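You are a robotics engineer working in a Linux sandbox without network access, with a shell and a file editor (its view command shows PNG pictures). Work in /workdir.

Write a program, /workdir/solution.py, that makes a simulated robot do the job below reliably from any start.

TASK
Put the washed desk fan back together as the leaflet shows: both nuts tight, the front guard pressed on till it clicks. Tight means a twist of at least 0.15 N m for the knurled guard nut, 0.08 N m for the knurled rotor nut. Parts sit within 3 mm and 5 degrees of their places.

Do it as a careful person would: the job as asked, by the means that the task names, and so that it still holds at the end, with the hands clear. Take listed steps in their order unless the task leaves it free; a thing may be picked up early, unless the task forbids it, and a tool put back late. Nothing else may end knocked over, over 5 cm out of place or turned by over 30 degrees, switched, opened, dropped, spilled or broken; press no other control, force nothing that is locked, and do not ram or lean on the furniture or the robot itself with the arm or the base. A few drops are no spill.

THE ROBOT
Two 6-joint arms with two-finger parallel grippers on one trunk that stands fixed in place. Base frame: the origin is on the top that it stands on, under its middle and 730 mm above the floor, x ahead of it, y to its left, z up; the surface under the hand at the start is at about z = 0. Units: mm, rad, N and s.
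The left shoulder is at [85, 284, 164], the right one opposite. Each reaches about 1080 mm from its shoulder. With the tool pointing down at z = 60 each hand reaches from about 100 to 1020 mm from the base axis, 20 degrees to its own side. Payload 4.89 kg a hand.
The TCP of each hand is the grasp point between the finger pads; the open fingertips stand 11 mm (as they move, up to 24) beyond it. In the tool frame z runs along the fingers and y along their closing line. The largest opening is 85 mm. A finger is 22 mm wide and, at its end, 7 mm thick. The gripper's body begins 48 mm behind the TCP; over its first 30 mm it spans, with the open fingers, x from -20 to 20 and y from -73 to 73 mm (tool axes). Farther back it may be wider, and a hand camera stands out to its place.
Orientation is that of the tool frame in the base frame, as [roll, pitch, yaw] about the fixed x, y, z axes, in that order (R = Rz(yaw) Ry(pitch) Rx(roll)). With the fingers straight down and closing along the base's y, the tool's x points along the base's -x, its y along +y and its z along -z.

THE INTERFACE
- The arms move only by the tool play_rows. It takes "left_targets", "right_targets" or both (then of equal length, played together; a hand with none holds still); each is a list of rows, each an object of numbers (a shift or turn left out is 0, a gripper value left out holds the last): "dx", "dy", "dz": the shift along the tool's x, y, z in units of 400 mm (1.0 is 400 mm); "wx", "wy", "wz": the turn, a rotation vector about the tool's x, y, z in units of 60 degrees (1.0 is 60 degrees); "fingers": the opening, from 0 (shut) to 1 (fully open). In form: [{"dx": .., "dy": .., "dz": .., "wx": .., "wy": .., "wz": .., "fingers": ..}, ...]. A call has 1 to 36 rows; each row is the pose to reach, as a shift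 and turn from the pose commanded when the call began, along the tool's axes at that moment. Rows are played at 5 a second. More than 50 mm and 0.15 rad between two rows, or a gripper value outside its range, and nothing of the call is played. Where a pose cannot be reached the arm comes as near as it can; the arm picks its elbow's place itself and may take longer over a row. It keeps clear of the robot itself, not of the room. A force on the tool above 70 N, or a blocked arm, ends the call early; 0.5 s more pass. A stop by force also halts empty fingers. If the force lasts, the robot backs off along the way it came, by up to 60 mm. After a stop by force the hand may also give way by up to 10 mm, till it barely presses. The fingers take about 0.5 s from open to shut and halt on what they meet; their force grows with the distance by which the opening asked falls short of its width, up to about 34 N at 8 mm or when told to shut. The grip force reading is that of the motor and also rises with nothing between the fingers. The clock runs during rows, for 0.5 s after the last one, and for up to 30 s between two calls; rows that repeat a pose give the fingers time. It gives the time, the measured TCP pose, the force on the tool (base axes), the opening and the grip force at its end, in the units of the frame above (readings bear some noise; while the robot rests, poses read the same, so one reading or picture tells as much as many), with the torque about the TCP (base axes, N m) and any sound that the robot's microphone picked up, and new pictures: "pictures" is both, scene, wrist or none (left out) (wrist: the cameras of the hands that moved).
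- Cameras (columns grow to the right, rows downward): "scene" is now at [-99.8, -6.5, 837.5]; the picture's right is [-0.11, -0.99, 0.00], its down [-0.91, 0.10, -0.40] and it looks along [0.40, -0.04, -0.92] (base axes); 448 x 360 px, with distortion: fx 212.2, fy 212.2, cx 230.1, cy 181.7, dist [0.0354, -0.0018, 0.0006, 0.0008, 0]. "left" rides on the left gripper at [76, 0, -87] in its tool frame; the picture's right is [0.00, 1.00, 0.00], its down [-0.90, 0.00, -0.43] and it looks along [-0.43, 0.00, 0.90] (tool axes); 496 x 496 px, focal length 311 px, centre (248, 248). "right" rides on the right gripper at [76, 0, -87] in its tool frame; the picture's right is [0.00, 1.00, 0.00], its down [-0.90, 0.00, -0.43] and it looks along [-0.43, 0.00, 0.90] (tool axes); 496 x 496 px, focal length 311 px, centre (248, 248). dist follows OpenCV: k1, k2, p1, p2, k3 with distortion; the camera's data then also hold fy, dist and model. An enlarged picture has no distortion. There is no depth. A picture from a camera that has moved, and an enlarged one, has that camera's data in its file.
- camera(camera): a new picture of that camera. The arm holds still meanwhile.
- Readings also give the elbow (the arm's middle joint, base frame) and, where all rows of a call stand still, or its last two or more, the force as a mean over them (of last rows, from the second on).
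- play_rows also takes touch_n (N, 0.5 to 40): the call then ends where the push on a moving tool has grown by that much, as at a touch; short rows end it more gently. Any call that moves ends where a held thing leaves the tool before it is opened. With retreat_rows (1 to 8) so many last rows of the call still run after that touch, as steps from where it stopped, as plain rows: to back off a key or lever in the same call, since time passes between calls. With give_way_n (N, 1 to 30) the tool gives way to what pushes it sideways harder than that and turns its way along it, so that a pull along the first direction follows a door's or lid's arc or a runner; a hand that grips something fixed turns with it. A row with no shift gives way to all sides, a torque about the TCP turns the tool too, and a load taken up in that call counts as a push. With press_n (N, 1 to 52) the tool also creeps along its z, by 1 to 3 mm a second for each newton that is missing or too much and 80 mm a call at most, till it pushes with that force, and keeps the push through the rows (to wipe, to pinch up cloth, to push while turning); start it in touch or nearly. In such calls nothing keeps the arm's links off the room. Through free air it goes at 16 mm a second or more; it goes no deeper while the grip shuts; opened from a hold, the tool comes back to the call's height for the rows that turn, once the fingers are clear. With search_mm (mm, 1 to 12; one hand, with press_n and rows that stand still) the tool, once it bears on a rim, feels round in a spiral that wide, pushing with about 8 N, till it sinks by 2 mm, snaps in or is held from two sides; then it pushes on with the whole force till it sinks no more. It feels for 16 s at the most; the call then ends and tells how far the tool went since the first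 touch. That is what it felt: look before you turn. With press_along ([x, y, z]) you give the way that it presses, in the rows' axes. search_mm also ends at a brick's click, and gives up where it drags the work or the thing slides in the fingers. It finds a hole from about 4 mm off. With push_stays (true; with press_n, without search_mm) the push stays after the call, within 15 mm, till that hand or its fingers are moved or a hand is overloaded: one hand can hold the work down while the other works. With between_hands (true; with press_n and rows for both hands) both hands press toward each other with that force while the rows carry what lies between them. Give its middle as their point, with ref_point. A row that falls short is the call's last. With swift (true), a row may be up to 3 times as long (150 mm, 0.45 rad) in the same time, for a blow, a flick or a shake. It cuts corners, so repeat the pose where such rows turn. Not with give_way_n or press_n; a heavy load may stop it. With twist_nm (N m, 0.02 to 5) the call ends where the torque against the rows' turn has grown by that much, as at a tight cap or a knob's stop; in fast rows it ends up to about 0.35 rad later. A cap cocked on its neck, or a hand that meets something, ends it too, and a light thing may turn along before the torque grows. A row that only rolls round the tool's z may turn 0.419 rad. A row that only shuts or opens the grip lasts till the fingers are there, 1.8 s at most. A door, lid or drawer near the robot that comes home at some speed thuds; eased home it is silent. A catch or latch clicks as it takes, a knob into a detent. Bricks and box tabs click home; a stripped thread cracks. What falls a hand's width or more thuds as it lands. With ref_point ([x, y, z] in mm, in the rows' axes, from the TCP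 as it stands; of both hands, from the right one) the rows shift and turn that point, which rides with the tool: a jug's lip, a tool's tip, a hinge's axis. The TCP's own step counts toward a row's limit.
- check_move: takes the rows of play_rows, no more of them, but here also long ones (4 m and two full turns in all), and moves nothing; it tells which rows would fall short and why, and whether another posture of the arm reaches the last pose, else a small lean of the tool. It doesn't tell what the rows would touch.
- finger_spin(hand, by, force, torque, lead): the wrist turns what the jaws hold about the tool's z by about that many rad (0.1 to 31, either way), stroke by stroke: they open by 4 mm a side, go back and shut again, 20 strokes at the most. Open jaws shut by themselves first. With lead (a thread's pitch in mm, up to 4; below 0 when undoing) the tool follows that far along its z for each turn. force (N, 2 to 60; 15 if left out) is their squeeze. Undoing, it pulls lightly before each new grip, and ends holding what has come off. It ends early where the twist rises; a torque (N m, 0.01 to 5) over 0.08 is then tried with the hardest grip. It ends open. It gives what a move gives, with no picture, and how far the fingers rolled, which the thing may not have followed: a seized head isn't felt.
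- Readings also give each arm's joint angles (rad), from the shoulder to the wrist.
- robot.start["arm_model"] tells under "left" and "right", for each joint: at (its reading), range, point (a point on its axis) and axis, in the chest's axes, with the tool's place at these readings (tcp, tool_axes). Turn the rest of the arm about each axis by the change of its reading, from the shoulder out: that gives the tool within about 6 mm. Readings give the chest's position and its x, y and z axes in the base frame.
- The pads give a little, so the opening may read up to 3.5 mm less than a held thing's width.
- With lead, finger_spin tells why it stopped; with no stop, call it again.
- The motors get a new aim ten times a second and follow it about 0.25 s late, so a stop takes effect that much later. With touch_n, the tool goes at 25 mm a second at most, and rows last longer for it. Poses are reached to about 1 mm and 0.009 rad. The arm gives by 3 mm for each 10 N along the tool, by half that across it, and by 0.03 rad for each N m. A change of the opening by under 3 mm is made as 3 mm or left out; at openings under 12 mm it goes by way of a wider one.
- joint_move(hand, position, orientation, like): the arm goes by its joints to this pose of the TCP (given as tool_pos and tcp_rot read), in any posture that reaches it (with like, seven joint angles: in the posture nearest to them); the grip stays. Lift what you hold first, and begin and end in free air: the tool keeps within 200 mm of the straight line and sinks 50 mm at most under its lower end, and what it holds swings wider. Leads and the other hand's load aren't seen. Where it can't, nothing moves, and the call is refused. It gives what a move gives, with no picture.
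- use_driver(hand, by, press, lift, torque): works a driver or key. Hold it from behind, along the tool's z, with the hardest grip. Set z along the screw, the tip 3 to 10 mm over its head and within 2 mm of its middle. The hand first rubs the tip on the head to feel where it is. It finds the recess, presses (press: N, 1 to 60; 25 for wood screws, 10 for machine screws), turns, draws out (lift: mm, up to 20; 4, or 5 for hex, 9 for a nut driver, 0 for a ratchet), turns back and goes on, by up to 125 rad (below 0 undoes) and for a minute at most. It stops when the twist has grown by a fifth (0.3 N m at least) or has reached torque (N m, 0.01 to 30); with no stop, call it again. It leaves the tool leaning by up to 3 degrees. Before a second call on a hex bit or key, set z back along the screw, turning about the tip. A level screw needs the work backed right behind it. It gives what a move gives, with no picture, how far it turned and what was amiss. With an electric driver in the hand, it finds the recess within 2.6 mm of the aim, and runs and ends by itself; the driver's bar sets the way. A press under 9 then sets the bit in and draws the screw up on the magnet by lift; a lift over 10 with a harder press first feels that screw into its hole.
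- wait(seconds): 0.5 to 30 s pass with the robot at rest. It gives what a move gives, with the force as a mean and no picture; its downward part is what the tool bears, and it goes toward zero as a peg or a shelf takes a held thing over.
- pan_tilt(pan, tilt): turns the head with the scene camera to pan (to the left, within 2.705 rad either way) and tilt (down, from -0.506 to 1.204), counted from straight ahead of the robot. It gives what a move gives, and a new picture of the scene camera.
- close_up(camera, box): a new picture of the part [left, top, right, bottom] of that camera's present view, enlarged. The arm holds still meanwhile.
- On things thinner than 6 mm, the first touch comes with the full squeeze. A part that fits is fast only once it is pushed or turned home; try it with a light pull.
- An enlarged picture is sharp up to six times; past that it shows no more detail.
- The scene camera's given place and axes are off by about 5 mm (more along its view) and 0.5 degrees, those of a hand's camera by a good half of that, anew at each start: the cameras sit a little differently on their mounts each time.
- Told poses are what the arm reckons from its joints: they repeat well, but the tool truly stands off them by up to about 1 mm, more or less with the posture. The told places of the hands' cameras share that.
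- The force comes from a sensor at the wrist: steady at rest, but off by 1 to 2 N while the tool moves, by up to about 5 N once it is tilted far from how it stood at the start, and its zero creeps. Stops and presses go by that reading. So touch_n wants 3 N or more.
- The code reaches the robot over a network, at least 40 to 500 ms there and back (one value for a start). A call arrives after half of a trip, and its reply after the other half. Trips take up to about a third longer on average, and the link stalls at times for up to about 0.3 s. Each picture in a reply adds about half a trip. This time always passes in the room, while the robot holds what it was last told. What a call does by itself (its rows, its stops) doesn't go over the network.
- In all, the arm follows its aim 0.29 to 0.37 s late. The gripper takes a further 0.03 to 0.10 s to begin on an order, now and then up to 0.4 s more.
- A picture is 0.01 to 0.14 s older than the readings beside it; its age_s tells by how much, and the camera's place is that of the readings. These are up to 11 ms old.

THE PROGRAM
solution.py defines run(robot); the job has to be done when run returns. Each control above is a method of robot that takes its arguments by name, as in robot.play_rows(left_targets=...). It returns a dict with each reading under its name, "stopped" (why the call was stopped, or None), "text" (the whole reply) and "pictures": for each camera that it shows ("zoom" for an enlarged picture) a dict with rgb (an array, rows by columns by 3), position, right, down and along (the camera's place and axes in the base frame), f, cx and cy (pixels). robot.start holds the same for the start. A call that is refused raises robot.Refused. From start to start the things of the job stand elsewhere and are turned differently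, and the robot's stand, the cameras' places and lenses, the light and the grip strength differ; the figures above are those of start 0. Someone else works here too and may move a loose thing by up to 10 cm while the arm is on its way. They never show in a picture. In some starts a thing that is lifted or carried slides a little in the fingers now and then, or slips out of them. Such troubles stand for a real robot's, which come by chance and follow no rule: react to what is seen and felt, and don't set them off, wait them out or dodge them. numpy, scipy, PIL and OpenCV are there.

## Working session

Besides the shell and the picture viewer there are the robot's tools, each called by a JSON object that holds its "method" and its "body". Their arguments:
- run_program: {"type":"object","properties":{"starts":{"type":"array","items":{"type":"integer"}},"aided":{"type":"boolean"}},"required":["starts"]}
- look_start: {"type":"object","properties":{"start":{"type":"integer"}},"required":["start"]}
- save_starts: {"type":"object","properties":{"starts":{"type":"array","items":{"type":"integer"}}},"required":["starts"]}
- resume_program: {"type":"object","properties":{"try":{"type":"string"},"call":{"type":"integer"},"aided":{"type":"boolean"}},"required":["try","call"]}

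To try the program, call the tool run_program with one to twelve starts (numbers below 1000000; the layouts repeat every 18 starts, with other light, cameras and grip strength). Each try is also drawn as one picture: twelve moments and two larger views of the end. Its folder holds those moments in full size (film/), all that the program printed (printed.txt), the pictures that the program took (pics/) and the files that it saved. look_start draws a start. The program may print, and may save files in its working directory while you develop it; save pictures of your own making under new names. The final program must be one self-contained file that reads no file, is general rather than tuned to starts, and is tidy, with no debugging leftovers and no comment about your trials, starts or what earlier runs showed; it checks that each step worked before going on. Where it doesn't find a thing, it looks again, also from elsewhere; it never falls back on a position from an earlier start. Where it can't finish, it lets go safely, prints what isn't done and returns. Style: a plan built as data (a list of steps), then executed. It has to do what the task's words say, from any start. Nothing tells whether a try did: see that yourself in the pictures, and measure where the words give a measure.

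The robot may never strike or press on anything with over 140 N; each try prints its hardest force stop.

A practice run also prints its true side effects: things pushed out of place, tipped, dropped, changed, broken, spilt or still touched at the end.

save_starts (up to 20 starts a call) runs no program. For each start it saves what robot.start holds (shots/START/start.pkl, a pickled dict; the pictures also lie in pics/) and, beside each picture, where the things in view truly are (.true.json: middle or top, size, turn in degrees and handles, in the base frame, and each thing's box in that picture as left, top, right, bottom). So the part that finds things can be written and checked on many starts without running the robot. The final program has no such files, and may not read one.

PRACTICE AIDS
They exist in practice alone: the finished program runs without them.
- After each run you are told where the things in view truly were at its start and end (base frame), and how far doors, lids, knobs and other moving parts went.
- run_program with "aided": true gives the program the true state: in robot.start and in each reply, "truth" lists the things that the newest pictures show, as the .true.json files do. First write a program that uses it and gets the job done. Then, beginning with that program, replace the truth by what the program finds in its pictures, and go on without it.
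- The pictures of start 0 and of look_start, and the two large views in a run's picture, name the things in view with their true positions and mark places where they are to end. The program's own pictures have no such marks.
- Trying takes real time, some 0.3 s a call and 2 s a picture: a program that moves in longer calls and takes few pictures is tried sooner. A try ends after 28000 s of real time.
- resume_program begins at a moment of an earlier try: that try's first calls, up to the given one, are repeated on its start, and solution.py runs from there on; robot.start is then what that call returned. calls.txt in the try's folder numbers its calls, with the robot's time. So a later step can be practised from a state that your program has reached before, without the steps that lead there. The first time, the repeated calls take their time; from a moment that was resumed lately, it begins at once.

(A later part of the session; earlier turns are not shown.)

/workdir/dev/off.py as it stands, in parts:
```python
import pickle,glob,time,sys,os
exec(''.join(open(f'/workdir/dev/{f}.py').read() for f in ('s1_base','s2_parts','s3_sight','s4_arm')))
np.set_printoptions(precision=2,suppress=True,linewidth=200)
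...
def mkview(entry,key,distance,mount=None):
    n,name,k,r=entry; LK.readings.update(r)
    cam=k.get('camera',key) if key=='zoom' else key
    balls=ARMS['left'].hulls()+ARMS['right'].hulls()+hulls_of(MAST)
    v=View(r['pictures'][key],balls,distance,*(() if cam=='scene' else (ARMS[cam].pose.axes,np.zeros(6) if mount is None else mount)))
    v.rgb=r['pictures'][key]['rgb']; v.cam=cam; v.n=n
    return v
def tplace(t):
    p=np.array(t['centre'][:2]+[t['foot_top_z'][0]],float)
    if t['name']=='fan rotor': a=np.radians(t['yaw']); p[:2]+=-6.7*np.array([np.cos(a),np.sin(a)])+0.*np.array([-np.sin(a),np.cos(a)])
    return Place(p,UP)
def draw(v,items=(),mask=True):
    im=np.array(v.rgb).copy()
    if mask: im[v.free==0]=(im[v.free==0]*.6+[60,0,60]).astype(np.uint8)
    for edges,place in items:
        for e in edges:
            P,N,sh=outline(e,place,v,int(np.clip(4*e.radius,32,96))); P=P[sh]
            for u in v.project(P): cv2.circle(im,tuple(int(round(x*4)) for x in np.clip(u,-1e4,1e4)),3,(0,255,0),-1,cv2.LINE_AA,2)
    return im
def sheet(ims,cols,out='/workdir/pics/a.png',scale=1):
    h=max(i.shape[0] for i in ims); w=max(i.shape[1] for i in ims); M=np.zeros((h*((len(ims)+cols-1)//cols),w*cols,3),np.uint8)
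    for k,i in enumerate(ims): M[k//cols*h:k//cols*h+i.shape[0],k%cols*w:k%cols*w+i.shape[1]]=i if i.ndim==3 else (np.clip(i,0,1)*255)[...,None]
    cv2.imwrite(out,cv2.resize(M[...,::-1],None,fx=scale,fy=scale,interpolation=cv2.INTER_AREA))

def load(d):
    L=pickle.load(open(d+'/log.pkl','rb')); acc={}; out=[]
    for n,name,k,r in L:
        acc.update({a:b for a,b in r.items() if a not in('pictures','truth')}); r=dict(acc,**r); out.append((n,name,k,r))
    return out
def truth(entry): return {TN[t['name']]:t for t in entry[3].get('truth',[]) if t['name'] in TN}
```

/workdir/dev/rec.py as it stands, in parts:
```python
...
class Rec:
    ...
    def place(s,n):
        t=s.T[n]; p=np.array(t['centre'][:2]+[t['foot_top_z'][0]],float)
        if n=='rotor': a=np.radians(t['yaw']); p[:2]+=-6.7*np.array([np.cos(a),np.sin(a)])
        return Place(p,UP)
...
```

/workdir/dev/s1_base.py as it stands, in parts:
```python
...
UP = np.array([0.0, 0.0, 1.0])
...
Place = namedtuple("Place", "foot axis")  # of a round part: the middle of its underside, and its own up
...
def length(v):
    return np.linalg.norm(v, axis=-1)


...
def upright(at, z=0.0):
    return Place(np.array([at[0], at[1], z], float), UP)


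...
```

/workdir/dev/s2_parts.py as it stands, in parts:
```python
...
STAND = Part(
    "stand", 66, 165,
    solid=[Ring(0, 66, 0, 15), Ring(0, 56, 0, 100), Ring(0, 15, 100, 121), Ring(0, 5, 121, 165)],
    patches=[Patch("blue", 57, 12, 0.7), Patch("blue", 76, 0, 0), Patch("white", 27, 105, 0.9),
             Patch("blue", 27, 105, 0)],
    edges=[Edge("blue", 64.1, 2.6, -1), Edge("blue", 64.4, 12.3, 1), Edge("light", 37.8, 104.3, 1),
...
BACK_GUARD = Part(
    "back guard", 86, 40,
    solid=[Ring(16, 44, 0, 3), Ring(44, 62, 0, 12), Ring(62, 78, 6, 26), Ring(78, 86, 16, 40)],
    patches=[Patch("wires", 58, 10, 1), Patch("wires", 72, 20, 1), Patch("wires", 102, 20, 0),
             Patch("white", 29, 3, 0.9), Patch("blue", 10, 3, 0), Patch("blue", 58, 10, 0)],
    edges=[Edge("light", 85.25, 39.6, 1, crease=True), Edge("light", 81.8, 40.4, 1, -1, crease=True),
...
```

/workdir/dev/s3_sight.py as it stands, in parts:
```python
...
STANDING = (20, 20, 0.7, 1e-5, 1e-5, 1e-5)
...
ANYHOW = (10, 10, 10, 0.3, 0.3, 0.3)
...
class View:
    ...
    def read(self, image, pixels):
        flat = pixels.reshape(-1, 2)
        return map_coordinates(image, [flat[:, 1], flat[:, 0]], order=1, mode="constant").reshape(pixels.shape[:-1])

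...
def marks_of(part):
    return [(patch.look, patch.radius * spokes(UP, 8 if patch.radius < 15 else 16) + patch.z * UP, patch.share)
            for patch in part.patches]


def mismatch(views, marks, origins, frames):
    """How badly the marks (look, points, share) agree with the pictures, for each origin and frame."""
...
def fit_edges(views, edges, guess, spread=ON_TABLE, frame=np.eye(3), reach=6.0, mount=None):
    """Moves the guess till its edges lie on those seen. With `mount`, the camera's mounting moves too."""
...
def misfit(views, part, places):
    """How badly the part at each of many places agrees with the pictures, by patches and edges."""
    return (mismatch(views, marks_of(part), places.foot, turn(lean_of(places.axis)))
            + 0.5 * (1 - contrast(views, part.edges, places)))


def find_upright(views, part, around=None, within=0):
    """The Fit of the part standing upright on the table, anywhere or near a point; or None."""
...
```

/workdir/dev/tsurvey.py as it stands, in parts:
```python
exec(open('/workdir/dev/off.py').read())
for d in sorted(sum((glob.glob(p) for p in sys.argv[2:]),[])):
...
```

```bash
cd /workdir && cut -c1-190 runs/023_start43/trace.txt; echo; cut -c1-190 runs/023_start41/trace.txt | tail -42
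```

```text
[0 t0] > attempt back guard
[0 t0]  > survey back guard
[2 t2]   < travel left [370. 330. 440.] lean 14 yaw -0 
[4 t6]   < travel right [ 370. -350.  440.] lean 18 yaw -0 
[8 t8]   < find_surroundings [388.8 268.2   0. ] wall 678.0 
[8 t8]   < find_upright stand [254.5 104.9   0. ] 0.0deg s0.55 T[258. 107.   0.] tilt 0 yaw -20.0 
[8 t8]   < find_upright back guard [261.4 298.2   0. ] 0.0deg s0.96 T[265. 300.   0.] tilt 0 yaw -90.0 
[8 t8]   < find_upright guard nut [183.  452.2   0. ] 0.0deg s0.78 T[187. 453.   0.] tilt 0 yaw -5.0 
[8 t8]   < find_upright rotor [ 351.5 -339.5    0. ] 0.0deg s0.69 T[ 346.2 -341.6    0. ] tilt 0 yaw -30.0 
[8 t8]   < find_upright rotor nut [324.8 456.8   0. ] 0.0deg s0.97 T[328. 458.   0.] tilt 0 yaw -69.0 
[8 t8]   < find_upright front guard [ 274.9 -106.7    0. ] 0.0deg s0.59 T[ 271. -109.    0.] tilt 0 yaw -95.0 
[8 t8]  > measure_fan right back guard
[9 t8]    short right hand would fall short: row 28 (row 28: joint 6 at its end (1 is at the shoulder); short by 6.0 mm and 0.977 rad; another posture of the arm reaches the last pose)
[10 t8]    short right hand would fall short: row 18, 19, 20, 21, 22, 23, 24 (row 18: joint 6 at its end (1 is at the shoulder); short by 5.0 mm and 0.995 rad; another posture of the arm 
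[11 t8]    short right hand would fall short: row 19, 20, 21, 22, 23, 24, 25 (row 19: joint 6 at its end (1 is at the shoulder); short by 5.0 mm and 0.995 rad; another posture of the arm 
[12 t8]    short right hand would fall short: row 19, 20, 21, 22, 23, 24, 25 (row 19: joint 6 at its end (1 is at the shoulder); short by 5.0 mm and 0.995 rad; another posture of the arm 
[13 t8]    short right hand would fall short: row 27 (row 27: joint 6 at its end (1 is at the shoulder); short by 6.0 mm and 0.977 rad; another posture of the arm reaches the last pose)
[14 t8]    short right hand would fall short: row 17, 18, 19, 20, 21, 22, 23 (row 17: joint 6 at its end (1 is at the shoulder); short by 7.0 mm and 0.995 rad; another posture of the arm 
[15 t8]    short right hand would fall short: row 18, 19, 20, 21, 22, 23, 24 (row 18: joint 6 at its end (1 is at the shoulder); short by 7.0 mm and 0.995 rad; another posture of the arm 
[16 t8]    short right hand would fall short: row 18, 19, 20, 21, 22, 23, 24 (row 18: joint 6 at its end (1 is at the shoulder); short by 7.0 mm and 0.995 rad; another posture of the arm 
[17 t8]    short right hand would fall short: row 27 (row 27: joint 6 at its end (1 is at the shoulder); short by 6.0 mm and 0.977 rad; another posture of the arm reaches the last pose)
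[18 t8]    short right hand would fall short: row 17, 18, 19, 20, 21, 22 (row 17: joint 6 at its end (1 is at the shoulder); short by 7.0 mm and 0.995 rad; another posture of the arm reac
[19 t8]    short right hand would fall short: row 18, 19, 20, 21, 22, 23 (row 18: joint 6 at its end (1 is at the shoulder); short by 7.0 mm and 0.995 rad; another posture of the arm reac
[20 t8]    short right hand would fall short: row 18, 19, 20, 21, 22, 23 (row 18: joint 6 at its end (1 is at the shoulder); short by 7.0 mm and 0.995 rad; another posture of the arm reac
[20 t8]   ! travel the right arm has no clear way
[23 t20]   < travel right [254.5 104.9 205. ] lean 0 yaw 98 
[27 t24]   < travel right [254.5 104.9 205. ] lean 0 yaw 14 
[31 t28]   < travel right [254.5 104.9 205. ] lean 0 yaw -70 
[33 t28]   < find_upright stand [257.4 111.1   0. ] 0.0deg s0.60 T[258. 107.   0.] tilt 0 yaw -20.0 
[33 t28]  < measure_fan [257.8 108.6   0.1] mount [ 0.8  0.2  1.5  1.8  3.7 -0.1] T[258. 107.   0.] tilt 0 yaw -20.0 
[35 t34]  < travel right [ 370. -350.  440.] lean 18 yaw -0 
[35 t34]  > measure_fan left back guard
[38 t42]   < travel left [257.8 108.6 205. ] lean 0 yaw -162 
[42 t46]   < travel left [257.8 108.6 205. ] lean 0 yaw -78 
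[46 t51]   < travel left [257.8 108.6 205. ] lean 0 yaw 6 
[50 t55]   < travel left [257.8 108.6 205. ] lean 0 yaw 90 
[52 t55]   < find_upright stand [260.  109.8   0. ] 0.0deg s0.65 T[258. 107.   0.] tilt 0 yaw -20.0 
[52 t55]  < measure_fan [258.2 107.5   0.1] mount [-2.3  1.7  1.9  0.1 -4.5 -0.6] T[258. 107.   0.] tilt 0 yaw -20.0 
[52 t55]  > take_hold left back guard
[56 t63]   < travel left [342.5 276.5  85.9] lean 0 yaw 75 
[58 t63]   < find_upright back guard [265.4 298.2   0. ] 0.0deg s0.89 T[265. 300.   0.] tilt 0 yaw -90.0 
[60 t65]   < travel left [346.5 276.5  85.9] lean 0 yaw 75 
[62 t65]   < find_upright back guard [265.2 298.    0. ] 0.0deg s0.88 T[265. 300.   0.] tilt 0 yaw -90.0 
[65 t68]   < find_upright back guard [265.3 297.8   0. ] 0.0deg s0.87 T[265. 300.   0.] tilt 0 yaw -90.0 
[69 t72]   < find_near back guard [266.  297.2  34.1] 0.8deg s0.90 T[266. 299.  34.] tilt 0 yaw -90.0 
[69 t72]  < measure_load in hand [ 0.9 83.  51.6] [ 0.5 -0.2] open 4.3 
[69 t72]  > put_on left back guard
[69 t72]   > carry left [258.2 107.5 105.1] 187
[71 t77]    < travel left [280.9  27.8 238.8] lean 1 yaw 15 
[73 t77]    < find_near back guard [258.2 107.4 186.5] 0.1deg s0.74 T[260. 109. 185.] tilt 1 yaw -150.0 
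[73 t77]   < measure_load in hand [ 0.7 82.4 52.2] [ 0.6 -0.4] open 4.3 
[77 t83]    < find_near back guard [258.1 107.7 128.6] 0.1deg s0.85 T[260. 109. 127.] tilt 1 yaw -150.0 
[77 t83]   < measure_load in hand [ 1.  82.1 51.2] [ 0.4 -0.2] open 4.3 
[81 t90]   stop stopped in row 6 (left hand): the force on the tool changed by as much [280.1  28.  170.5] [-0.5, -0.5, -0.6]
[83 t90]    < find_near back guard [257.3 106.3 120.7] 0.4deg s0.82 T[259. 109. 118.] tilt 1 yaw -149.0 
[83 t90]   < measure_load in hand [ 1.6 82.  49.1] [-0.1 -0.5] open 4.3 
[86 t92]    < find_near back guard [257.4 106.5 127.8] 0.3deg s0.86 T[260. 109. 126.] tilt 1 yaw -150.0 
[86 t92]   < measure_load in hand [ 1.7 81.9 50. ] [-0.2 -0.6] open 4.3 
[90 t98]   stop stopped in row 6 (left hand): the force on the tool changed by as much [280.9  29.1 170.1] [0.4, -0.1, 0.2]
[92 t98]    < find_near back guard [258.4 107.8 121.3] 0.8deg s0.85 T[261. 110. 119.] tilt 1 yaw -150.0 
[92 t98]   < measure_load in hand [ 1.9 82.  48.5] [-0.4 -1.1] open 5.0 
[95 t101]    < find_near back guard [259.1 108.3 126.9] 0.1deg s0.86 T[261. 110. 125.] tilt 1 yaw -150.0 
[95 t101]   < measure_load in hand [ 1.3 82.  50. ] [-0.2 -0.7] open 4.3 
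[99 t107]   stop stopped in row 5 (left hand): the force on the tool changed by as much [281.1  29.9 170.7] [0.3, -0.6, 0.4]
[101 t107]    < find_near back guard [258.8 108.2 120.8] 0.2deg s0.84 T[261. 110. 119.] tilt 0 yaw -150.0 
[101 t107]   < measure_load in hand [ 1.7 82.1 48.8] [-0.5 -1. ] open 5.0 
[104 t109]    < find_near back guard [259.1 109.1 127.5] 0.2deg s0.87 T[261. 111. 125.] tilt 1 yaw -150.0 
[104 t109]   < measure_load in hand [ 1.7 81.9 50.2] [-0.4 -0.7] open 4.3 
[108 t116]   stop stopped in row 6 (left hand): the force on the tool changed by as much [279.3  30.4 170.9] [0.2, -0.8, 0.5]
[110 t116]    < find_near back guard [256.7 108.7 121.2] 0.3deg s0.84 T[259. 111. 119.] tilt 0 yaw -150.0 
[110 t116]   < measure_load in hand [ 1.9 82.1 48.7] [-0.6 -0.8] open 4.3 
[113 t118]    < find_near back guard [256.9 108.6 127.9] 0.3deg s0.85 T[259. 111. 126.] tilt 1 yaw -150.0 
[113 t118]   < measure_load in hand [ 1.8 82.  50.2] [-0.5 -0.6] open 4.3 
[117 t124]   stop stopped in row 6 (left hand): the force on the tool changed by as much [280.2  27.8 169.4] [0.3, -0.6, 0.6]
[119 t124]    < find_near back guard [257.6 106.6 120.9] 1.0deg s0.84 T[260. 109. 118.] tilt 1 yaw -150.0 
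[119 t124]   < measure_load in hand [ 1.8 82.  48.3] [-0.5 -1. ] open 5.0 
[122 t127]    < find_near back guard [257.1 106.  127.3] 0.5deg s0.84 T[259. 108. 126.] tilt 1 yaw -150.0 
[122 t127]   < measure_load in hand [ 1.8 81.9 49.7] [-0.7 -0.8] open 4.3 
[126 t133]   stop stopped in row 6 (left hand): the force on the tool changed by as much [281.6  27.6 169.8] [-0.3, -0.2, 1.1]
[128 t133]    < find_near back guard [259.1 106.1 121.5] 0.6deg s0.82 T[261. 108. 119.] tilt 1 yaw -150.0 
[128 t133]   < measure_load in hand [ 2.4 82.2 47.4] [-1.1 -1.2] open 5.0 
[129 t135]  ! put_on the back guard does not go on
[129 t135] ! attempt the back guard does not go on
[129 t135] > let_go 
[129 t135]  > put_down left
[129 t135]   > carry left [ 160. -420.    0.] 35
[129 t135]    ! travel the left arm has no clear way
[129 t135]   ! carry the left arm has no clear way
[129 t135]   > carry left [ 180. -500.    0.] 35
[129 t135]    ! travel the left arm has no clear way
[129 t135]   ! carry the left arm has no clear way
[129 t135]  ! put_down there is no room to put the back guard down
[134 t143]  < travel left [370. 330. 440.] lean 14 yaw -0 
[136 t145]  < travel right [ 370. -350.  440.] lean 18 yaw -0 
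[136 t145] > attempt back guard
[136 t145]  > survey back guard
[138 t145]   < find_upright stand [258.8 107.9   0. ] 0.0deg s0.48 T[258. 107.   0.] tilt 0 yaw -20.0 
[138 t145]   < find_upright back guard None T[268. 107.  78.] tilt 19 yaw -147.0 
[138 t145]   < find_upright guard nut [187.8 453.1   0. ] 0.0deg s0.77 T[187. 453.   0.] tilt 0 yaw -5.0 
[138 t145]   < find_upright rotor [ 348.9 -339.9    0. ] 0.0deg s0.68 T[ 346.2 -341.6    0. ] tilt 0 yaw -30.0 
[138 t145]   < find_upright rotor nut [328.8 457.8   0. ] 0.0deg s0.97 T[328. 458.   0.] tilt 0 yaw -69.0 
[138 t145]   < find_upright front guard [ 272.2 -107.9    0. ] 0.0deg s0.65 T[ 271. -109.    0.] tilt 0 yaw -95.0 
[139 t149]   ! travel the left arm has no clear way
[139 t149]  ! survey the left arm has no clear way
[139 t149] ! attempt the left arm has no clear way
[139 t149] > let_go 
[141 t150]  < travel left [370. 330. 440.] lean 14 yaw -0 
[143 t152]  < travel right [ 370. -350.  440.] lean 18 yaw -0 
[143 t152] > let_go 
[145 t153]  < travel left [370. 330. 440.] lean 14 yaw -0 
[147 t154]  < travel right [ 370. -350.  440.] lean 18 yaw -0 

[79 t94]  > check left back guard
[82 t97]   < travel left [469.4 -84.8 205. ] lean 0 yaw 24 
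[86 t102]   < travel left [469.4 -84.8 205. ] lean 0 yaw -102 
[88 t102]   < find_near back guard [468.8 -84.7 105.4] 0.3deg s0.75 T[469. -84. 105.] tilt 0 yaw -138.0 
[88 t102] > attempt guard nut
[88 t102]  > survey guard nut
[91 t108]   < travel left [370. 330. 440.] lean 14 yaw -0 
[93 t108]   < find_upright stand [466.5 -84.3  -0. ] 0.0deg s0.58 T[470. -84.   0.] tilt 0 yaw -178.0 
[93 t108]   < find_upright guard nut [296.7 458.4   0. ] 0.0deg s0.78 T[297. 460.   0.] tilt 0 yaw -88.0 
[93 t108]   < find_upright rotor [ 392.5 -290.2    0. ] 0.0deg s0.74 T[ 393.9 -291.6    0. ] tilt 0 yaw -72.0 
[93 t108]   < find_upright rotor nut [389.3 428.    0. ] 0.0deg s0.97 T[390. 429.   0.] tilt 0 yaw 9.0 
[93 t108]   < find_upright front guard [231.5 -63.3   0. ] 0.0deg s0.59 T[234. -63.   0.] tilt 0 yaw -72.0 
[93 t108]  > measure_fan left guard nut
[96 t117]   < travel left [466.5 -84.3 205. ] lean 0 yaw -134 
[100 t122]   < travel left [466.5 -84.3 205. ] lean 0 yaw -39 
[104 t126]   < travel left [466.5 -84.3 205. ] lean 0 yaw 55 
[106 t126]   < find_upright stand None T[470. -84.   0.] tilt 0 yaw -178.0 
[106 t126]  ! measure_fan the fan is not where it was
[106 t126] ! attempt the fan is not where it was
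[106 t126] > let_go 
[111 t134]  < travel left [370. 330. 440.] lean 14 yaw -0 
[113 t135]  < travel right [ 370. -350.  440.] lean 18 yaw -0 
[113 t135] > attempt guard nut
[113 t135]  > survey guard nut
[115 t135]   < find_upright stand [466.5 -84.7  -0. ] 0.0deg s0.59 T[470. -84.   0.] tilt 0 yaw -178.0 
[115 t135]   < find_upright guard nut [296.7 458.5   0. ] 0.0deg s0.75 T[297. 460.   0.] tilt 0 yaw -88.0 
[115 t135]   < find_upright rotor [ 392.4 -290.5    0. ] 0.0deg s0.75 T[ 393.9 -291.6    0. ] tilt 0 yaw -72.0 
[115 t135]   < find_upright rotor nut [389.3 428.2   0. ] 0.0deg s0.97 T[390. 429.   0.] tilt 0 yaw 9.0 
[115 t135]   < find_upright front guard [231.6 -63.6   0. ] 0.0deg s0.65 T[234. -63.   0.] tilt 0 yaw -72.0 
[115 t135]  > measure_fan left guard nut
[117 t143]   < travel left [466.5 -84.7 205. ] lean 0 yaw -134 
[121 t147]   < travel left [466.5 -84.7 205. ] lean 0 yaw -39 
[125 t152]   < travel left [466.5 -84.7 205. ] lean 0 yaw 55 
[127 t152]   < find_upright stand None T[470. -84.   0.] tilt 0 yaw -178.0 
[127 t152]  ! measure_fan the fan is not where it was
[127 t152] ! attempt the fan is not where it was
[127 t152] > let_go 
[132 t160]  < travel left [370. 330. 440.] lean 14 yaw -0 
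[134 t161]  < travel right [ 370. -350.  440.] lean 18 yaw -0 
[134 t161] > let_go 
[136 t162]  < travel left [370. 330. 440.] lean 14 yaw -0 
[138 t163]  < travel right [ 370. -350.  440.] lean 18 yaw -0 
```

```bash
cd /workdir && cut -c1-190 runs/023_start36/trace.txt | grep -v 'find_upright.*T\[' | head -120
```

```text
[0 t0] > attempt back guard
[0 t0]  > survey back guard
[2 t3]   < travel left [370. 330. 440.] lean 14 yaw -0 
[4 t6]   < travel right [ 370. -350.  440.] lean 18 yaw -0 
[8 t8]   < find_surroundings [435.3 256.9  -0. ] wall 622.0 
[8 t8]  > measure_fan right back guard
[11 t21]   < travel right [324.7  63.  205. ] lean 0 yaw 173 
[15 t26]   < travel right [324.7  63.  205. ] lean 0 yaw 89 
[19 t32]   < travel right [324.7  63.  205. ] lean 0 yaw 5 
[23 t37]   < travel right [324.7  63.  205. ] lean 0 yaw -79 
[25 t37]  < measure_fan [326.7  61.   -0.1] mount [ 2.2 -0.6 -1.  -1.9 -7.6  0.5] T[326.  62.   0.] tilt 0 yaw 120.0 
[28 t45]  < travel right [ 370. -350.  440.] lean 18 yaw -0 
[28 t45]  > measure_fan left back guard
[31 t53]   < travel left [326.7  61.  205. ] lean 0 yaw -162 
[35 t59]   < travel left [326.7  61.  205. ] lean 0 yaw -78 
[39 t64]   < travel left [326.7  61.  205. ] lean 0 yaw 6 
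[43 t70]   < travel left [326.7  61.  205. ] lean 0 yaw 90 
[45 t70]  ! measure_fan the fan is not where it was
[45 t70] ! attempt the fan is not where it was
[45 t70] > let_go 
[49 t79]  < travel left [370. 330. 440.] lean 14 yaw -0 
[51 t81]  < travel right [ 370. -350.  440.] lean 18 yaw -0 
[51 t81] > attempt back guard
[51 t81]  > survey back guard
[53 t81]  > measure_fan left back guard
[56 t92]   < travel left [325.5  63.9 205. ] lean 0 yaw -162 
[60 t97]   < travel left [325.5  63.9 205. ] lean 0 yaw -78 
[64 t103]   < travel left [325.5  63.9 205. ] lean 0 yaw 6 
[68 t108]   < travel left [325.5  63.9 205. ] lean 0 yaw 90 
[70 t108]  < measure_fan [325.2  62.3  -0.5] mount [ 3.8  0.5 -6.5 -1.3 -8.6 -0.2] T[326.  62.   0.] tilt 0 yaw 120.0 
[70 t108]  > take_hold left back guard
[73 t115]   < travel left [336.5 207.5  85.9] lean 0 yaw 60 
[83 t125]   < find_near back guard [266.2 252.6  33.5] 0.6deg s0.85 T[267. 252.  35.] tilt 0 yaw -92.0 
[83 t125]  < measure_load in hand [-3.3 83.3 53.2] [0.8 0.4] open 3.6 
[83 t125]  > put_on left back guard
[83 t125]   > carry left [325.2  62.3 104.5] 187
[85 t131]    < travel left [343.9 -19.3 239.6] lean 1 yaw 15 
[87 t131]    < find_near back guard [324.1  61.9 188. ] 0.7deg s0.65 T[325.  62. 187.] tilt 1 yaw -137.0 
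[87 t131]   < measure_load in hand [-2.3 83.3 52.2] [0.1 0.3] open 3.6 
[91 t138]    < find_near back guard [324.8  62.2 126.6] 0.4deg s0.77 T[326.  62. 127.] tilt 0 yaw -137.0 
[91 t138]   < measure_load in hand [-2.  82.8 52.6] [0.5 0.2] open 3.6 
[97 t147]    < find_near back guard [325.5  61.6 105.5] 0.8deg s0.54 T[327.  62. 104.] tilt 1 yaw -137.0 
[97 t147]   < measure_load in hand [-2.2 82.9 51.1] [ 0.3 -0.2] open 3.6 
[97 t147]  > release left [325.5  61.6 105.5] 0.8deg
[99 t152]  > check left back guard
[102 t156]   < travel left [325.2  62.3 205. ] lean 0 yaw 27 
[106 t162]   < travel left [325.2  62.3 205. ] lean 0 yaw -99 
[108 t162]   < find_near back guard [325.8  62.4 104.5] 0.2deg s0.71 T[327.  62. 105.] tilt 0 yaw -137.0 
[108 t162] > attempt guard nut
[108 t162]  > survey guard nut
[110 t169]   < travel left [370. 330. 440.] lean 14 yaw -0 
[112 t169]  > measure_fan left guard nut
[114 t179]   < travel left [326.8  62.2 205. ] lean 0 yaw -130 
[118 t184]   < travel left [326.8  62.2 205. ] lean 0 yaw -36 
[122 t190]   < travel left [326.8  62.2 205. ] lean 0 yaw 59 
[124 t190]  < measure_fan [325.4  62.3  -0.4] mount [ 3.8  0.5 -6.5 -1.3 -8.6 -0.2] T[326.  62.   0.] tilt 0 yaw 120.0 
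[124 t190]  > take_hold left guard nut
[127 t200]   < travel left [134.1 262.6  55.8] lean 26 yaw -45 
[130 t202]   < travel left [132.2 262.8  55.8] lean 26 yaw -45 
[135 t210] ! attempt the left arm fell short
[135 t210] > let_go 
[135 t210]  > put_down left
[135 t210]   > carry left [160. 140.   0.] 35
[138 t217]    < travel left [158.8 135.   61.6] lean 26 yaw -105 
[139 t217]    < find_near guard nut [159.9 139.9  33.9] 1.7deg s0.80 T[161. 139.  35.] tilt 0 yaw 176.0 
[139 t217]   < measure_load in hand [-7.2 -0.4 26.8] [26.3 -0.2] open 46.8 
[141 t222]   stop stopped in row 6 (left hand): the force on the tool changed by as much [158.7 134.1  26.8] [-0.4, 1.7, -0.6]
[141 t222]   > release left [159.8 140.1   0. ] 0.0deg
[148 t238]  < travel left [370. 330. 440.] lean 14 yaw -0 
[150 t239]  < travel right [ 370. -350.  440.] lean 18 yaw -0 
[150 t239] > attempt guard nut
[150 t239]  > survey guard nut
[152 t239]  > measure_fan left guard nut
[155 t250]   < travel left [326.8  61.7 205. ] lean 0 yaw -130 
[159 t256]   < travel left [326.8  61.7 205. ] lean 0 yaw -36 
[163 t261]   < travel left [326.8  61.7 205. ] lean 0 yaw 59 
[165 t261]  ! measure_fan the fan is not where it was
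[165 t261] ! attempt the fan is not where it was
[165 t261] > let_go 
[169 t270]  < travel left [370. 330. 440.] lean 14 yaw -0 
[171 t271]  < travel right [ 370. -350.  440.] lean 18 yaw -0 
[171 t271] > let_go 
[173 t273]  < travel left [370. 330. 440.] lean 14 yaw -0 
[175 t275]  < travel right [ 370. -350.  440.] lean 18 yaw -0 
```

```bash
cd /workdir && python3 - <<'E'
s=open('dev/off.py').read()
s=s.replace("('s1_base','s2_parts','s3_sight','s4_arm')","('s1_base','s2_parts','s3_sight','s4_arm','s5_job')")
s=s.replace("    for n,name,k,r in L:\n","    for n,name,k,r in L:\n        for p in r.get('pictures',{}).values():\n            if np.ndim(p['rgb'])<3: p['rgb']=cv2.imdecode(p['rgb'],1)\n")
s+='''
def vw(L,n,point,mount=None):
    x=L[n-1]; key=list(x[3]['pictures'])[0]; d=length(np.array(x[3]['pictures'][key]['position'])-point)
    return mkview(x,key,d,mount)
def pics(L,a,b): return [x[0] for x in L[a-1:b] if x[3].get('pictures')]
'''
open('dev/off.py','w').write(s)
E
cat > /tmp/a.py <<'E'
exec(open('/workdir/dev/off.py').read())
L=load('/workdir/runs/023_start36')
print([l for l in L[134][3]['text'].split('\n') if 'short' in l or 'tool_pos' in l], L[133][3]['left_tool_pos'])
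P=np.array([326,62,0.])
m=np.zeros(6); V=[vw(L,n,P+UP*100,m) for n in pics(L,29,45)]
print(find_upright(V[:2],STAND,P,20), misfit(V[:2],STAND,Place(P[None],UP[None])),mismatch(V[:2],marks_of(STAND),P[None],np.eye(3)))
f=fit_edges(V,STAND.edges,upright(P),STANDING,mount=m); print(f,m*[1,1,1,1e3,1e3,1e3])
sheet([draw(v,[(STAND.edges,f.place)]) for v in V],4,scale=.85)
E
python3 /tmp/a.py
```

```text
['left_tool_pos: [122.0, 273.1, 26.6]', "left hand out of reach, approached as far as the arm can: row 1 (row 1: the arm would meet the robot's body; short by 18.0 mm and 0.0 rad)", 'right_tool_pos: [370.4, -350.1, 439.5]'] [122.0, 273.1, 26.6]
Fit(place=Place(foot=array([327.18,  63.32,  -0.  ]), axis=array([-0.,  0.,  1.])), support=np.float32(0.41003266)) [0.41] [0.16]
Fit(place=Place(foot=array([325.08,  62.45,  -0.5 ]), axis=array([0., 0., 1.])), support=np.float32(0.6984295)) [ 3.82  0.55 -6.67 -1.35 -8.55 -0.26]
```

View /workdir/pics/a.png

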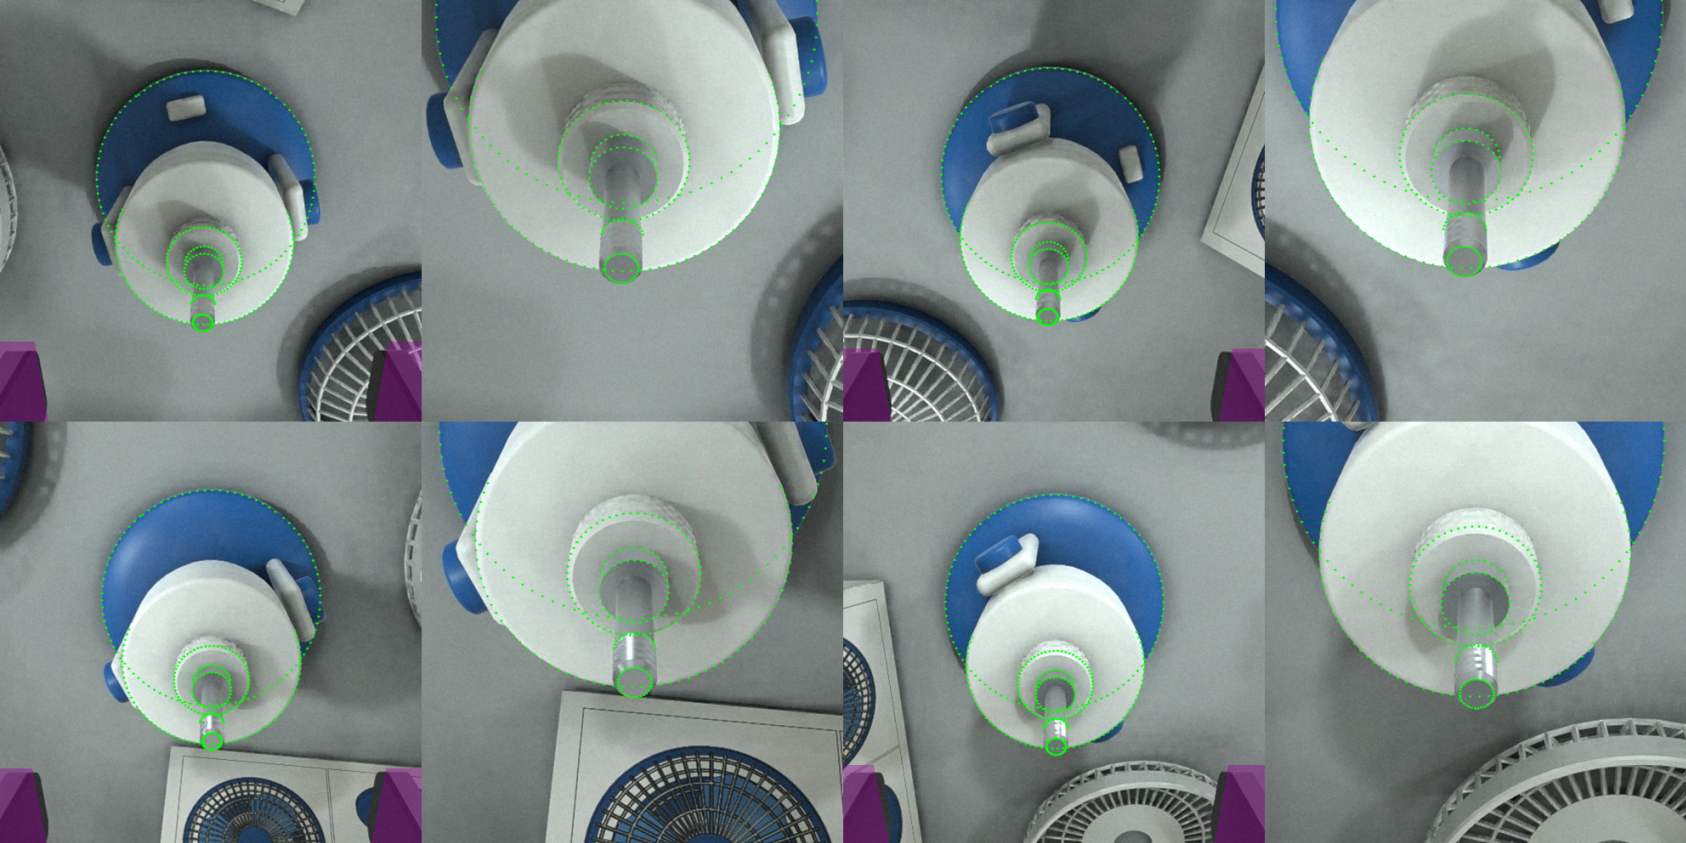

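```bash
cd /workdir && cat > /tmp/a.py <<'E'
exec(open('/workdir/dev/off.py').read())
L=load('/workdir/runs/023_start43')
P=np.array([258,107,0.])
m=np.zeros(6); V=[vw(L,n,P+UP*100,m) for n in pics(L,36,52)]
f=fit_edges(V,STAND.edges,upright(P),STANDING,mount=m); print(f,m*[1,1,1,1e3,1e3,1e3])
for k in range(4): print(fit_edges(V[2*k:2*k+2],STAND.edges,f.place,STANDING).place.foot)
ims=[draw(v,[(STAND.edges,f.place)]) for v in V[:2]]
for a,b,g in ((76,77,[258.1,107.7,128.6]),(82,83,[257.3,106.3,120.7]),(64,65,[265.3,297.8,0])):
    g=np.array(g); W=[vw(L,n,g,m) for n in pics(L,a,b)]; f2=fit_edges(W,BACK_GUARD.edges,Place(g,UP),ANYHOW); print(f2, truth(L[b-1])['back guard']['centre'],L[b-1][3]['left_tool_pos'])
    ims+=[draw(v,[(BACK_GUARD.edges,f2.place),(STAND.edges[3:],f.place)]) for v in W]
sheet(ims,4,scale=.9)
E
python3 /tmp/a.py; grep find_near runs/023_start41/trace.txt
```

```text
Fit(place=Place(foot=array([257.41, 106.48,   0.11]), axis=array([-0.,  0.,  1.])), support=np.float32(0.7248863)) [-3.77  2.97  1.77  3.2  -2.34 -0.93]
[257.38 106.53   0.1 ]
[257.52 106.48   0.04]
[257.3  106.36   0.25]
[257.35 106.5    0.2 ]
Fit(place=Place(foot=array([258.82, 108.3 , 128.9 ]), axis=array([0.01, 0.01, 1.  ])), support=np.float32(0.86662817)) [260.0, 109.0, 149.0] [280.6, 28.9, 180.1]
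Fit(place=Place(foot=array([258.25, 107.59, 120.25]), axis=array([ 0.01, -0.  ,  1.  ])), support=np.float32(0.8317755)) [259.0, 109.0, 140.0] [280.1, 28.0, 170.5]
Fit(place=Place(foot=array([264.85, 299.06,  -0.02]), axis=array([-0.  , -0.01,  1.  ])), support=np.float32(0.9070812)) [265.0, 300.0, 20.0] [346.3, 276.4, 50.8]
[62 t70]   < find_near back guard [317.9 294.2  35.7] 0.1deg s0.88 T[318. 294.  35.] tilt 0 yaw -78.0 
[67 t78]    < find_near back guard [469.2 -84.4 185.7] 0.7deg s0.73 T[469. -85. 187.] tilt 0 yaw -138.0 
[71 t83]    < find_near back guard [469.8 -85.5 128.8] 0.5deg s0.81 T[470. -85. 128.] tilt 0 yaw -138.0 
[77 t90]    < find_near back guard [469.1 -84.9 107. ] 1.0deg s0.59 T[469. -84. 102.] tilt 2 yaw -138.0 
[88 t102]   < find_near back guard [468.8 -84.7 105.4] 0.3deg s0.75 T[469. -84. 105.] tilt 0 yaw -138.0 
```

View /workdir/pics/a.png

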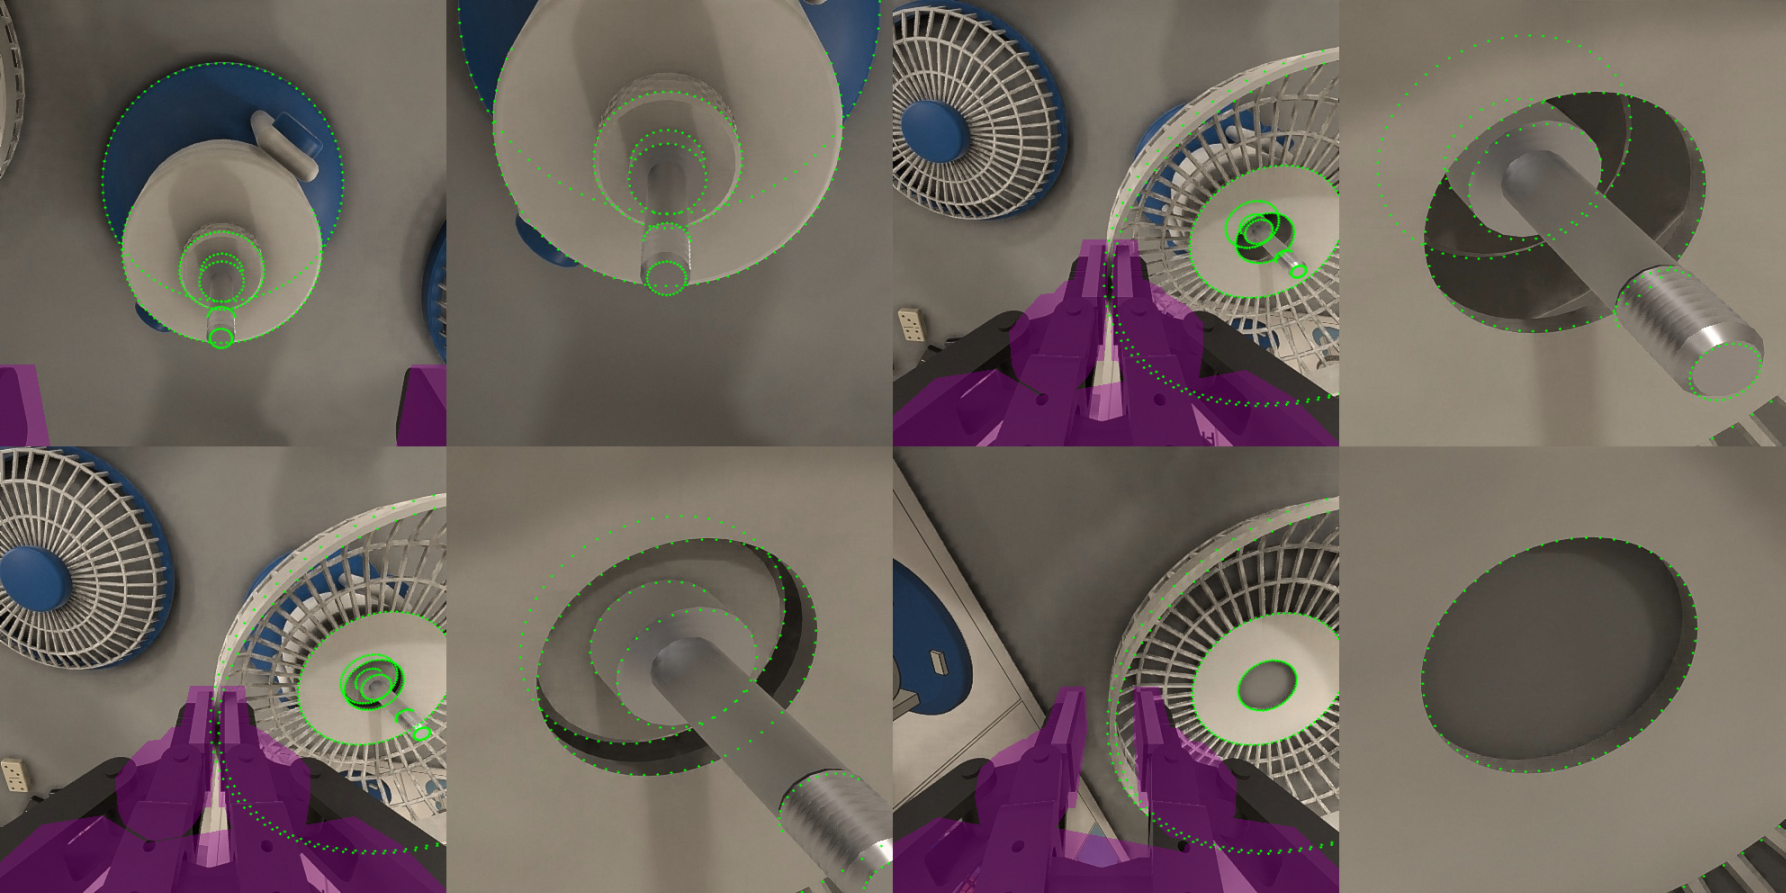

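```bash
cd /workdir && cat > /tmp/a.py <<'E'
exec(open('/workdir/dev/off.py').read())
for d in sorted(glob.glob('/workdir/runs/023*')):
  L=load(d)
  for h in ('left','right'):
    N=[x[0] for x in L if x[3].get('pictures') and x[2]['tag']==f'measure_fan {h} back guard'][:8]
    P=tplace(truth(L[N[0]-1])['stand']).foot
    m=np.zeros(6); V=[vw(L,n,P+UP*100,m) for n in N]
    for g in ([0,0,0],[6,5,0],[-7,3,0],[2,-8,0]):
        m[:]=0; t0=time.time()
        f=fit_edges(V[::2],STAND.edges[:3],upright(P+g),STANDING,reach=12,mount=m); s=f'{f.place.foot-P} {f.support:.2f}'
        for k in range(2):
            f=fit_edges(V,STAND.edges,f.place,STANDING,reach=2.5,mount=m); s+=f' | {f.place.foot-P} {f.support:.2f}'
        print(d[-2:],h[0],s,m*[1,1,1,1e3,1e3,1e3],f'{time.time()-t0:.1f}')
E
python3 /tmp/a.py
```

```text
36 l [-0.96  0.35 -0.53] 0.72 | [-0.92  0.45 -0.99] 0.70 | [-0.92  0.45 -1.42] 0.70 [ 3.82  0.55 -5.76 -1.35 -8.55 -0.26] 0.8
36 l [-0.96  0.35 -0.53] 0.72 | [-0.92  0.45 -0.99] 0.70 | [-0.92  0.45 -1.42] 0.70 [ 3.82  0.55 -5.76 -1.35 -8.55 -0.26] 0.8
36 l [-0.96  0.35 -0.53] 0.72 | [-0.92  0.45 -0.99] 0.70 | [-0.92  0.45 -1.42] 0.70 [ 3.82  0.55 -5.76 -1.35 -8.55 -0.26] 0.8
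36 l [-0.96  0.35 -0.53] 0.72 | [-0.92  0.45 -0.99] 0.70 | [-0.92  0.45 -1.42] 0.70 [ 3.82  0.55 -5.76 -1.35 -8.55 -0.26] 0.8
36 r [ 0.73 -1.15 -0.1 ] 0.74 | [ 0.71 -1.   -0.17] 0.73 | [ 0.71 -1.   -0.24] 0.73 [ 2.21 -0.6  -0.94 -1.9  -7.46  0.53] 0.8
36 r [ 0.73 -1.15 -0.1 ] 0.74 | [ 0.71 -1.   -0.17] 0.73 | [ 0.71 -1.   -0.24] 0.73 [ 2.21 -0.6  -0.94 -1.9  -7.46  0.53] 0.7
36 r [ 0.73 -1.15 -0.1 ] 0.74 | [ 0.71 -1.   -0.17] 0.73 | [ 0.71 -1.   -0.24] 0.73 [ 2.21 -0.6  -0.94 -1.9  -7.46  0.53] 0.8
36 r [ 0.73 -1.15 -0.1 ] 0.74 | [ 0.71 -1.   -0.17] 0.73 | [ 0.71 -1.   -0.24] 0.73 [ 2.21 -0.6  -0.94 -1.9  -7.46  0.53] 0.8
41 l [-0.42 -0.73  0.33] 0.70 | [-0.35 -0.63  0.67] 0.71 | [-0.35 -0.63  0.99] 0.71 [ 0.96 -2.09  3.61 -0.51 -2.84  0.26] 0.8
41 l [-0.42 -0.73  0.33] 0.70 | [-0.35 -0.63  0.67] 0.71 | [-0.35 -0.63  0.99] 0.71 [ 0.96 -2.09  3.61 -0.51 -2.84  0.26] 0.8
41 l [-0.42 -0.73  0.33] 0.70 | [-0.35 -0.63  0.67] 0.71 | [-0.35 -0.63  0.99] 0.71 [ 0.96 -2.09  3.61 -0.51 -2.84  0.26] 0.8
41 l [-0.42 -0.73  0.33] 0.70 | [-0.35 -0.63  0.67] 0.71 | [-0.35 -0.63  0.99] 0.71 [ 0.96 -2.09  3.61 -0.51 -2.84  0.26] 0.7
41 r [-0.45  0.23 -0.16] 0.71 | [-0.33  0.31 -0.31] 0.72 | [-0.33  0.31 -0.44] 0.72 [ 4.95 -1.76 -1.56  0.93 -4.7   0.38] 0.8
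41 r [-0.45  0.23 -0.16] 0.71 | [-0.33  0.31 -0.31] 0.72 | [-0.33  0.31 -0.44] 0.72 [ 4.95 -1.76 -1.56  0.93 -4.7   0.38] 0.8
41 r [-0.45  0.23 -0.16] 0.71 | [-0.33  0.31 -0.31] 0.72 | [-0.33  0.31 -0.44] 0.72 [ 4.95 -1.76 -1.56  0.93 -4.7   0.38] 0.8
41 r [-0.45  0.23 -0.16] 0.71 | [-0.33  0.31 -0.31] 0.72 | [-0.33  0.31 -0.44] 0.72 [ 4.95 -1.76 -1.56  0.93 -4.7   0.38] 0.8
43 l [-0.54 -0.61  0.13] 0.73 | [-0.59 -0.52  0.23] 0.73 | [-0.59 -0.52  0.33] 0.73 [-3.78  2.98  1.56  3.23 -2.33 -0.93] 0.8
43 l [-0.54 -0.61  0.13] 0.73 | [-0.59 -0.52  0.23] 0.73 | [-0.59 -0.52  0.33] 0.73 [-3.78  2.98  1.56  3.23 -2.33 -0.93] 0.8
43 l [-0.54 -0.61  0.13] 0.73 | [-0.59 -0.52  0.23] 0.73 | [-0.59 -0.52  0.33] 0.73 [-3.78  2.98  1.56  3.23 -2.33 -0.93] 0.8
43 l [-0.54 -0.61  0.13] 0.73 | [-0.59 -0.52  0.23] 0.73 | [-0.59 -0.52  0.33] 0.73 [-3.78  2.98  1.56  3.23 -2.33 -0.93] 0.8
43 r [ 0.33 -0.04  0.15] 0.72 | [0.29 0.12 0.29] 0.72 | [0.29 0.12 0.41] 0.72 [ 2.69  0.32  1.78  4.3   0.4  -0.08] 0.6
43 r [ 0.34 -0.04  0.15] 0.72 | [0.29 0.12 0.29] 0.72 | [0.29 0.12 0.41] 0.72 [ 2.69  0.32  1.78  4.3   0.4  -0.08] 0.6
43 r [ 0.33 -0.04  0.15] 0.72 | [0.29 0.12 0.29] 0.72 | [0.29 0.12 0.41] 0.72 [ 2.69  0.32  1.78  4.3   0.4  -0.08] 0.6
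43 r [ 0.33 -0.04  0.15] 0.72 | [0.29 0.12 0.29] 0.72 | [0.29 0.12 0.41] 0.72 [ 2.69  0.32  1.78  4.3   0.4  -0.08] 0.6
```

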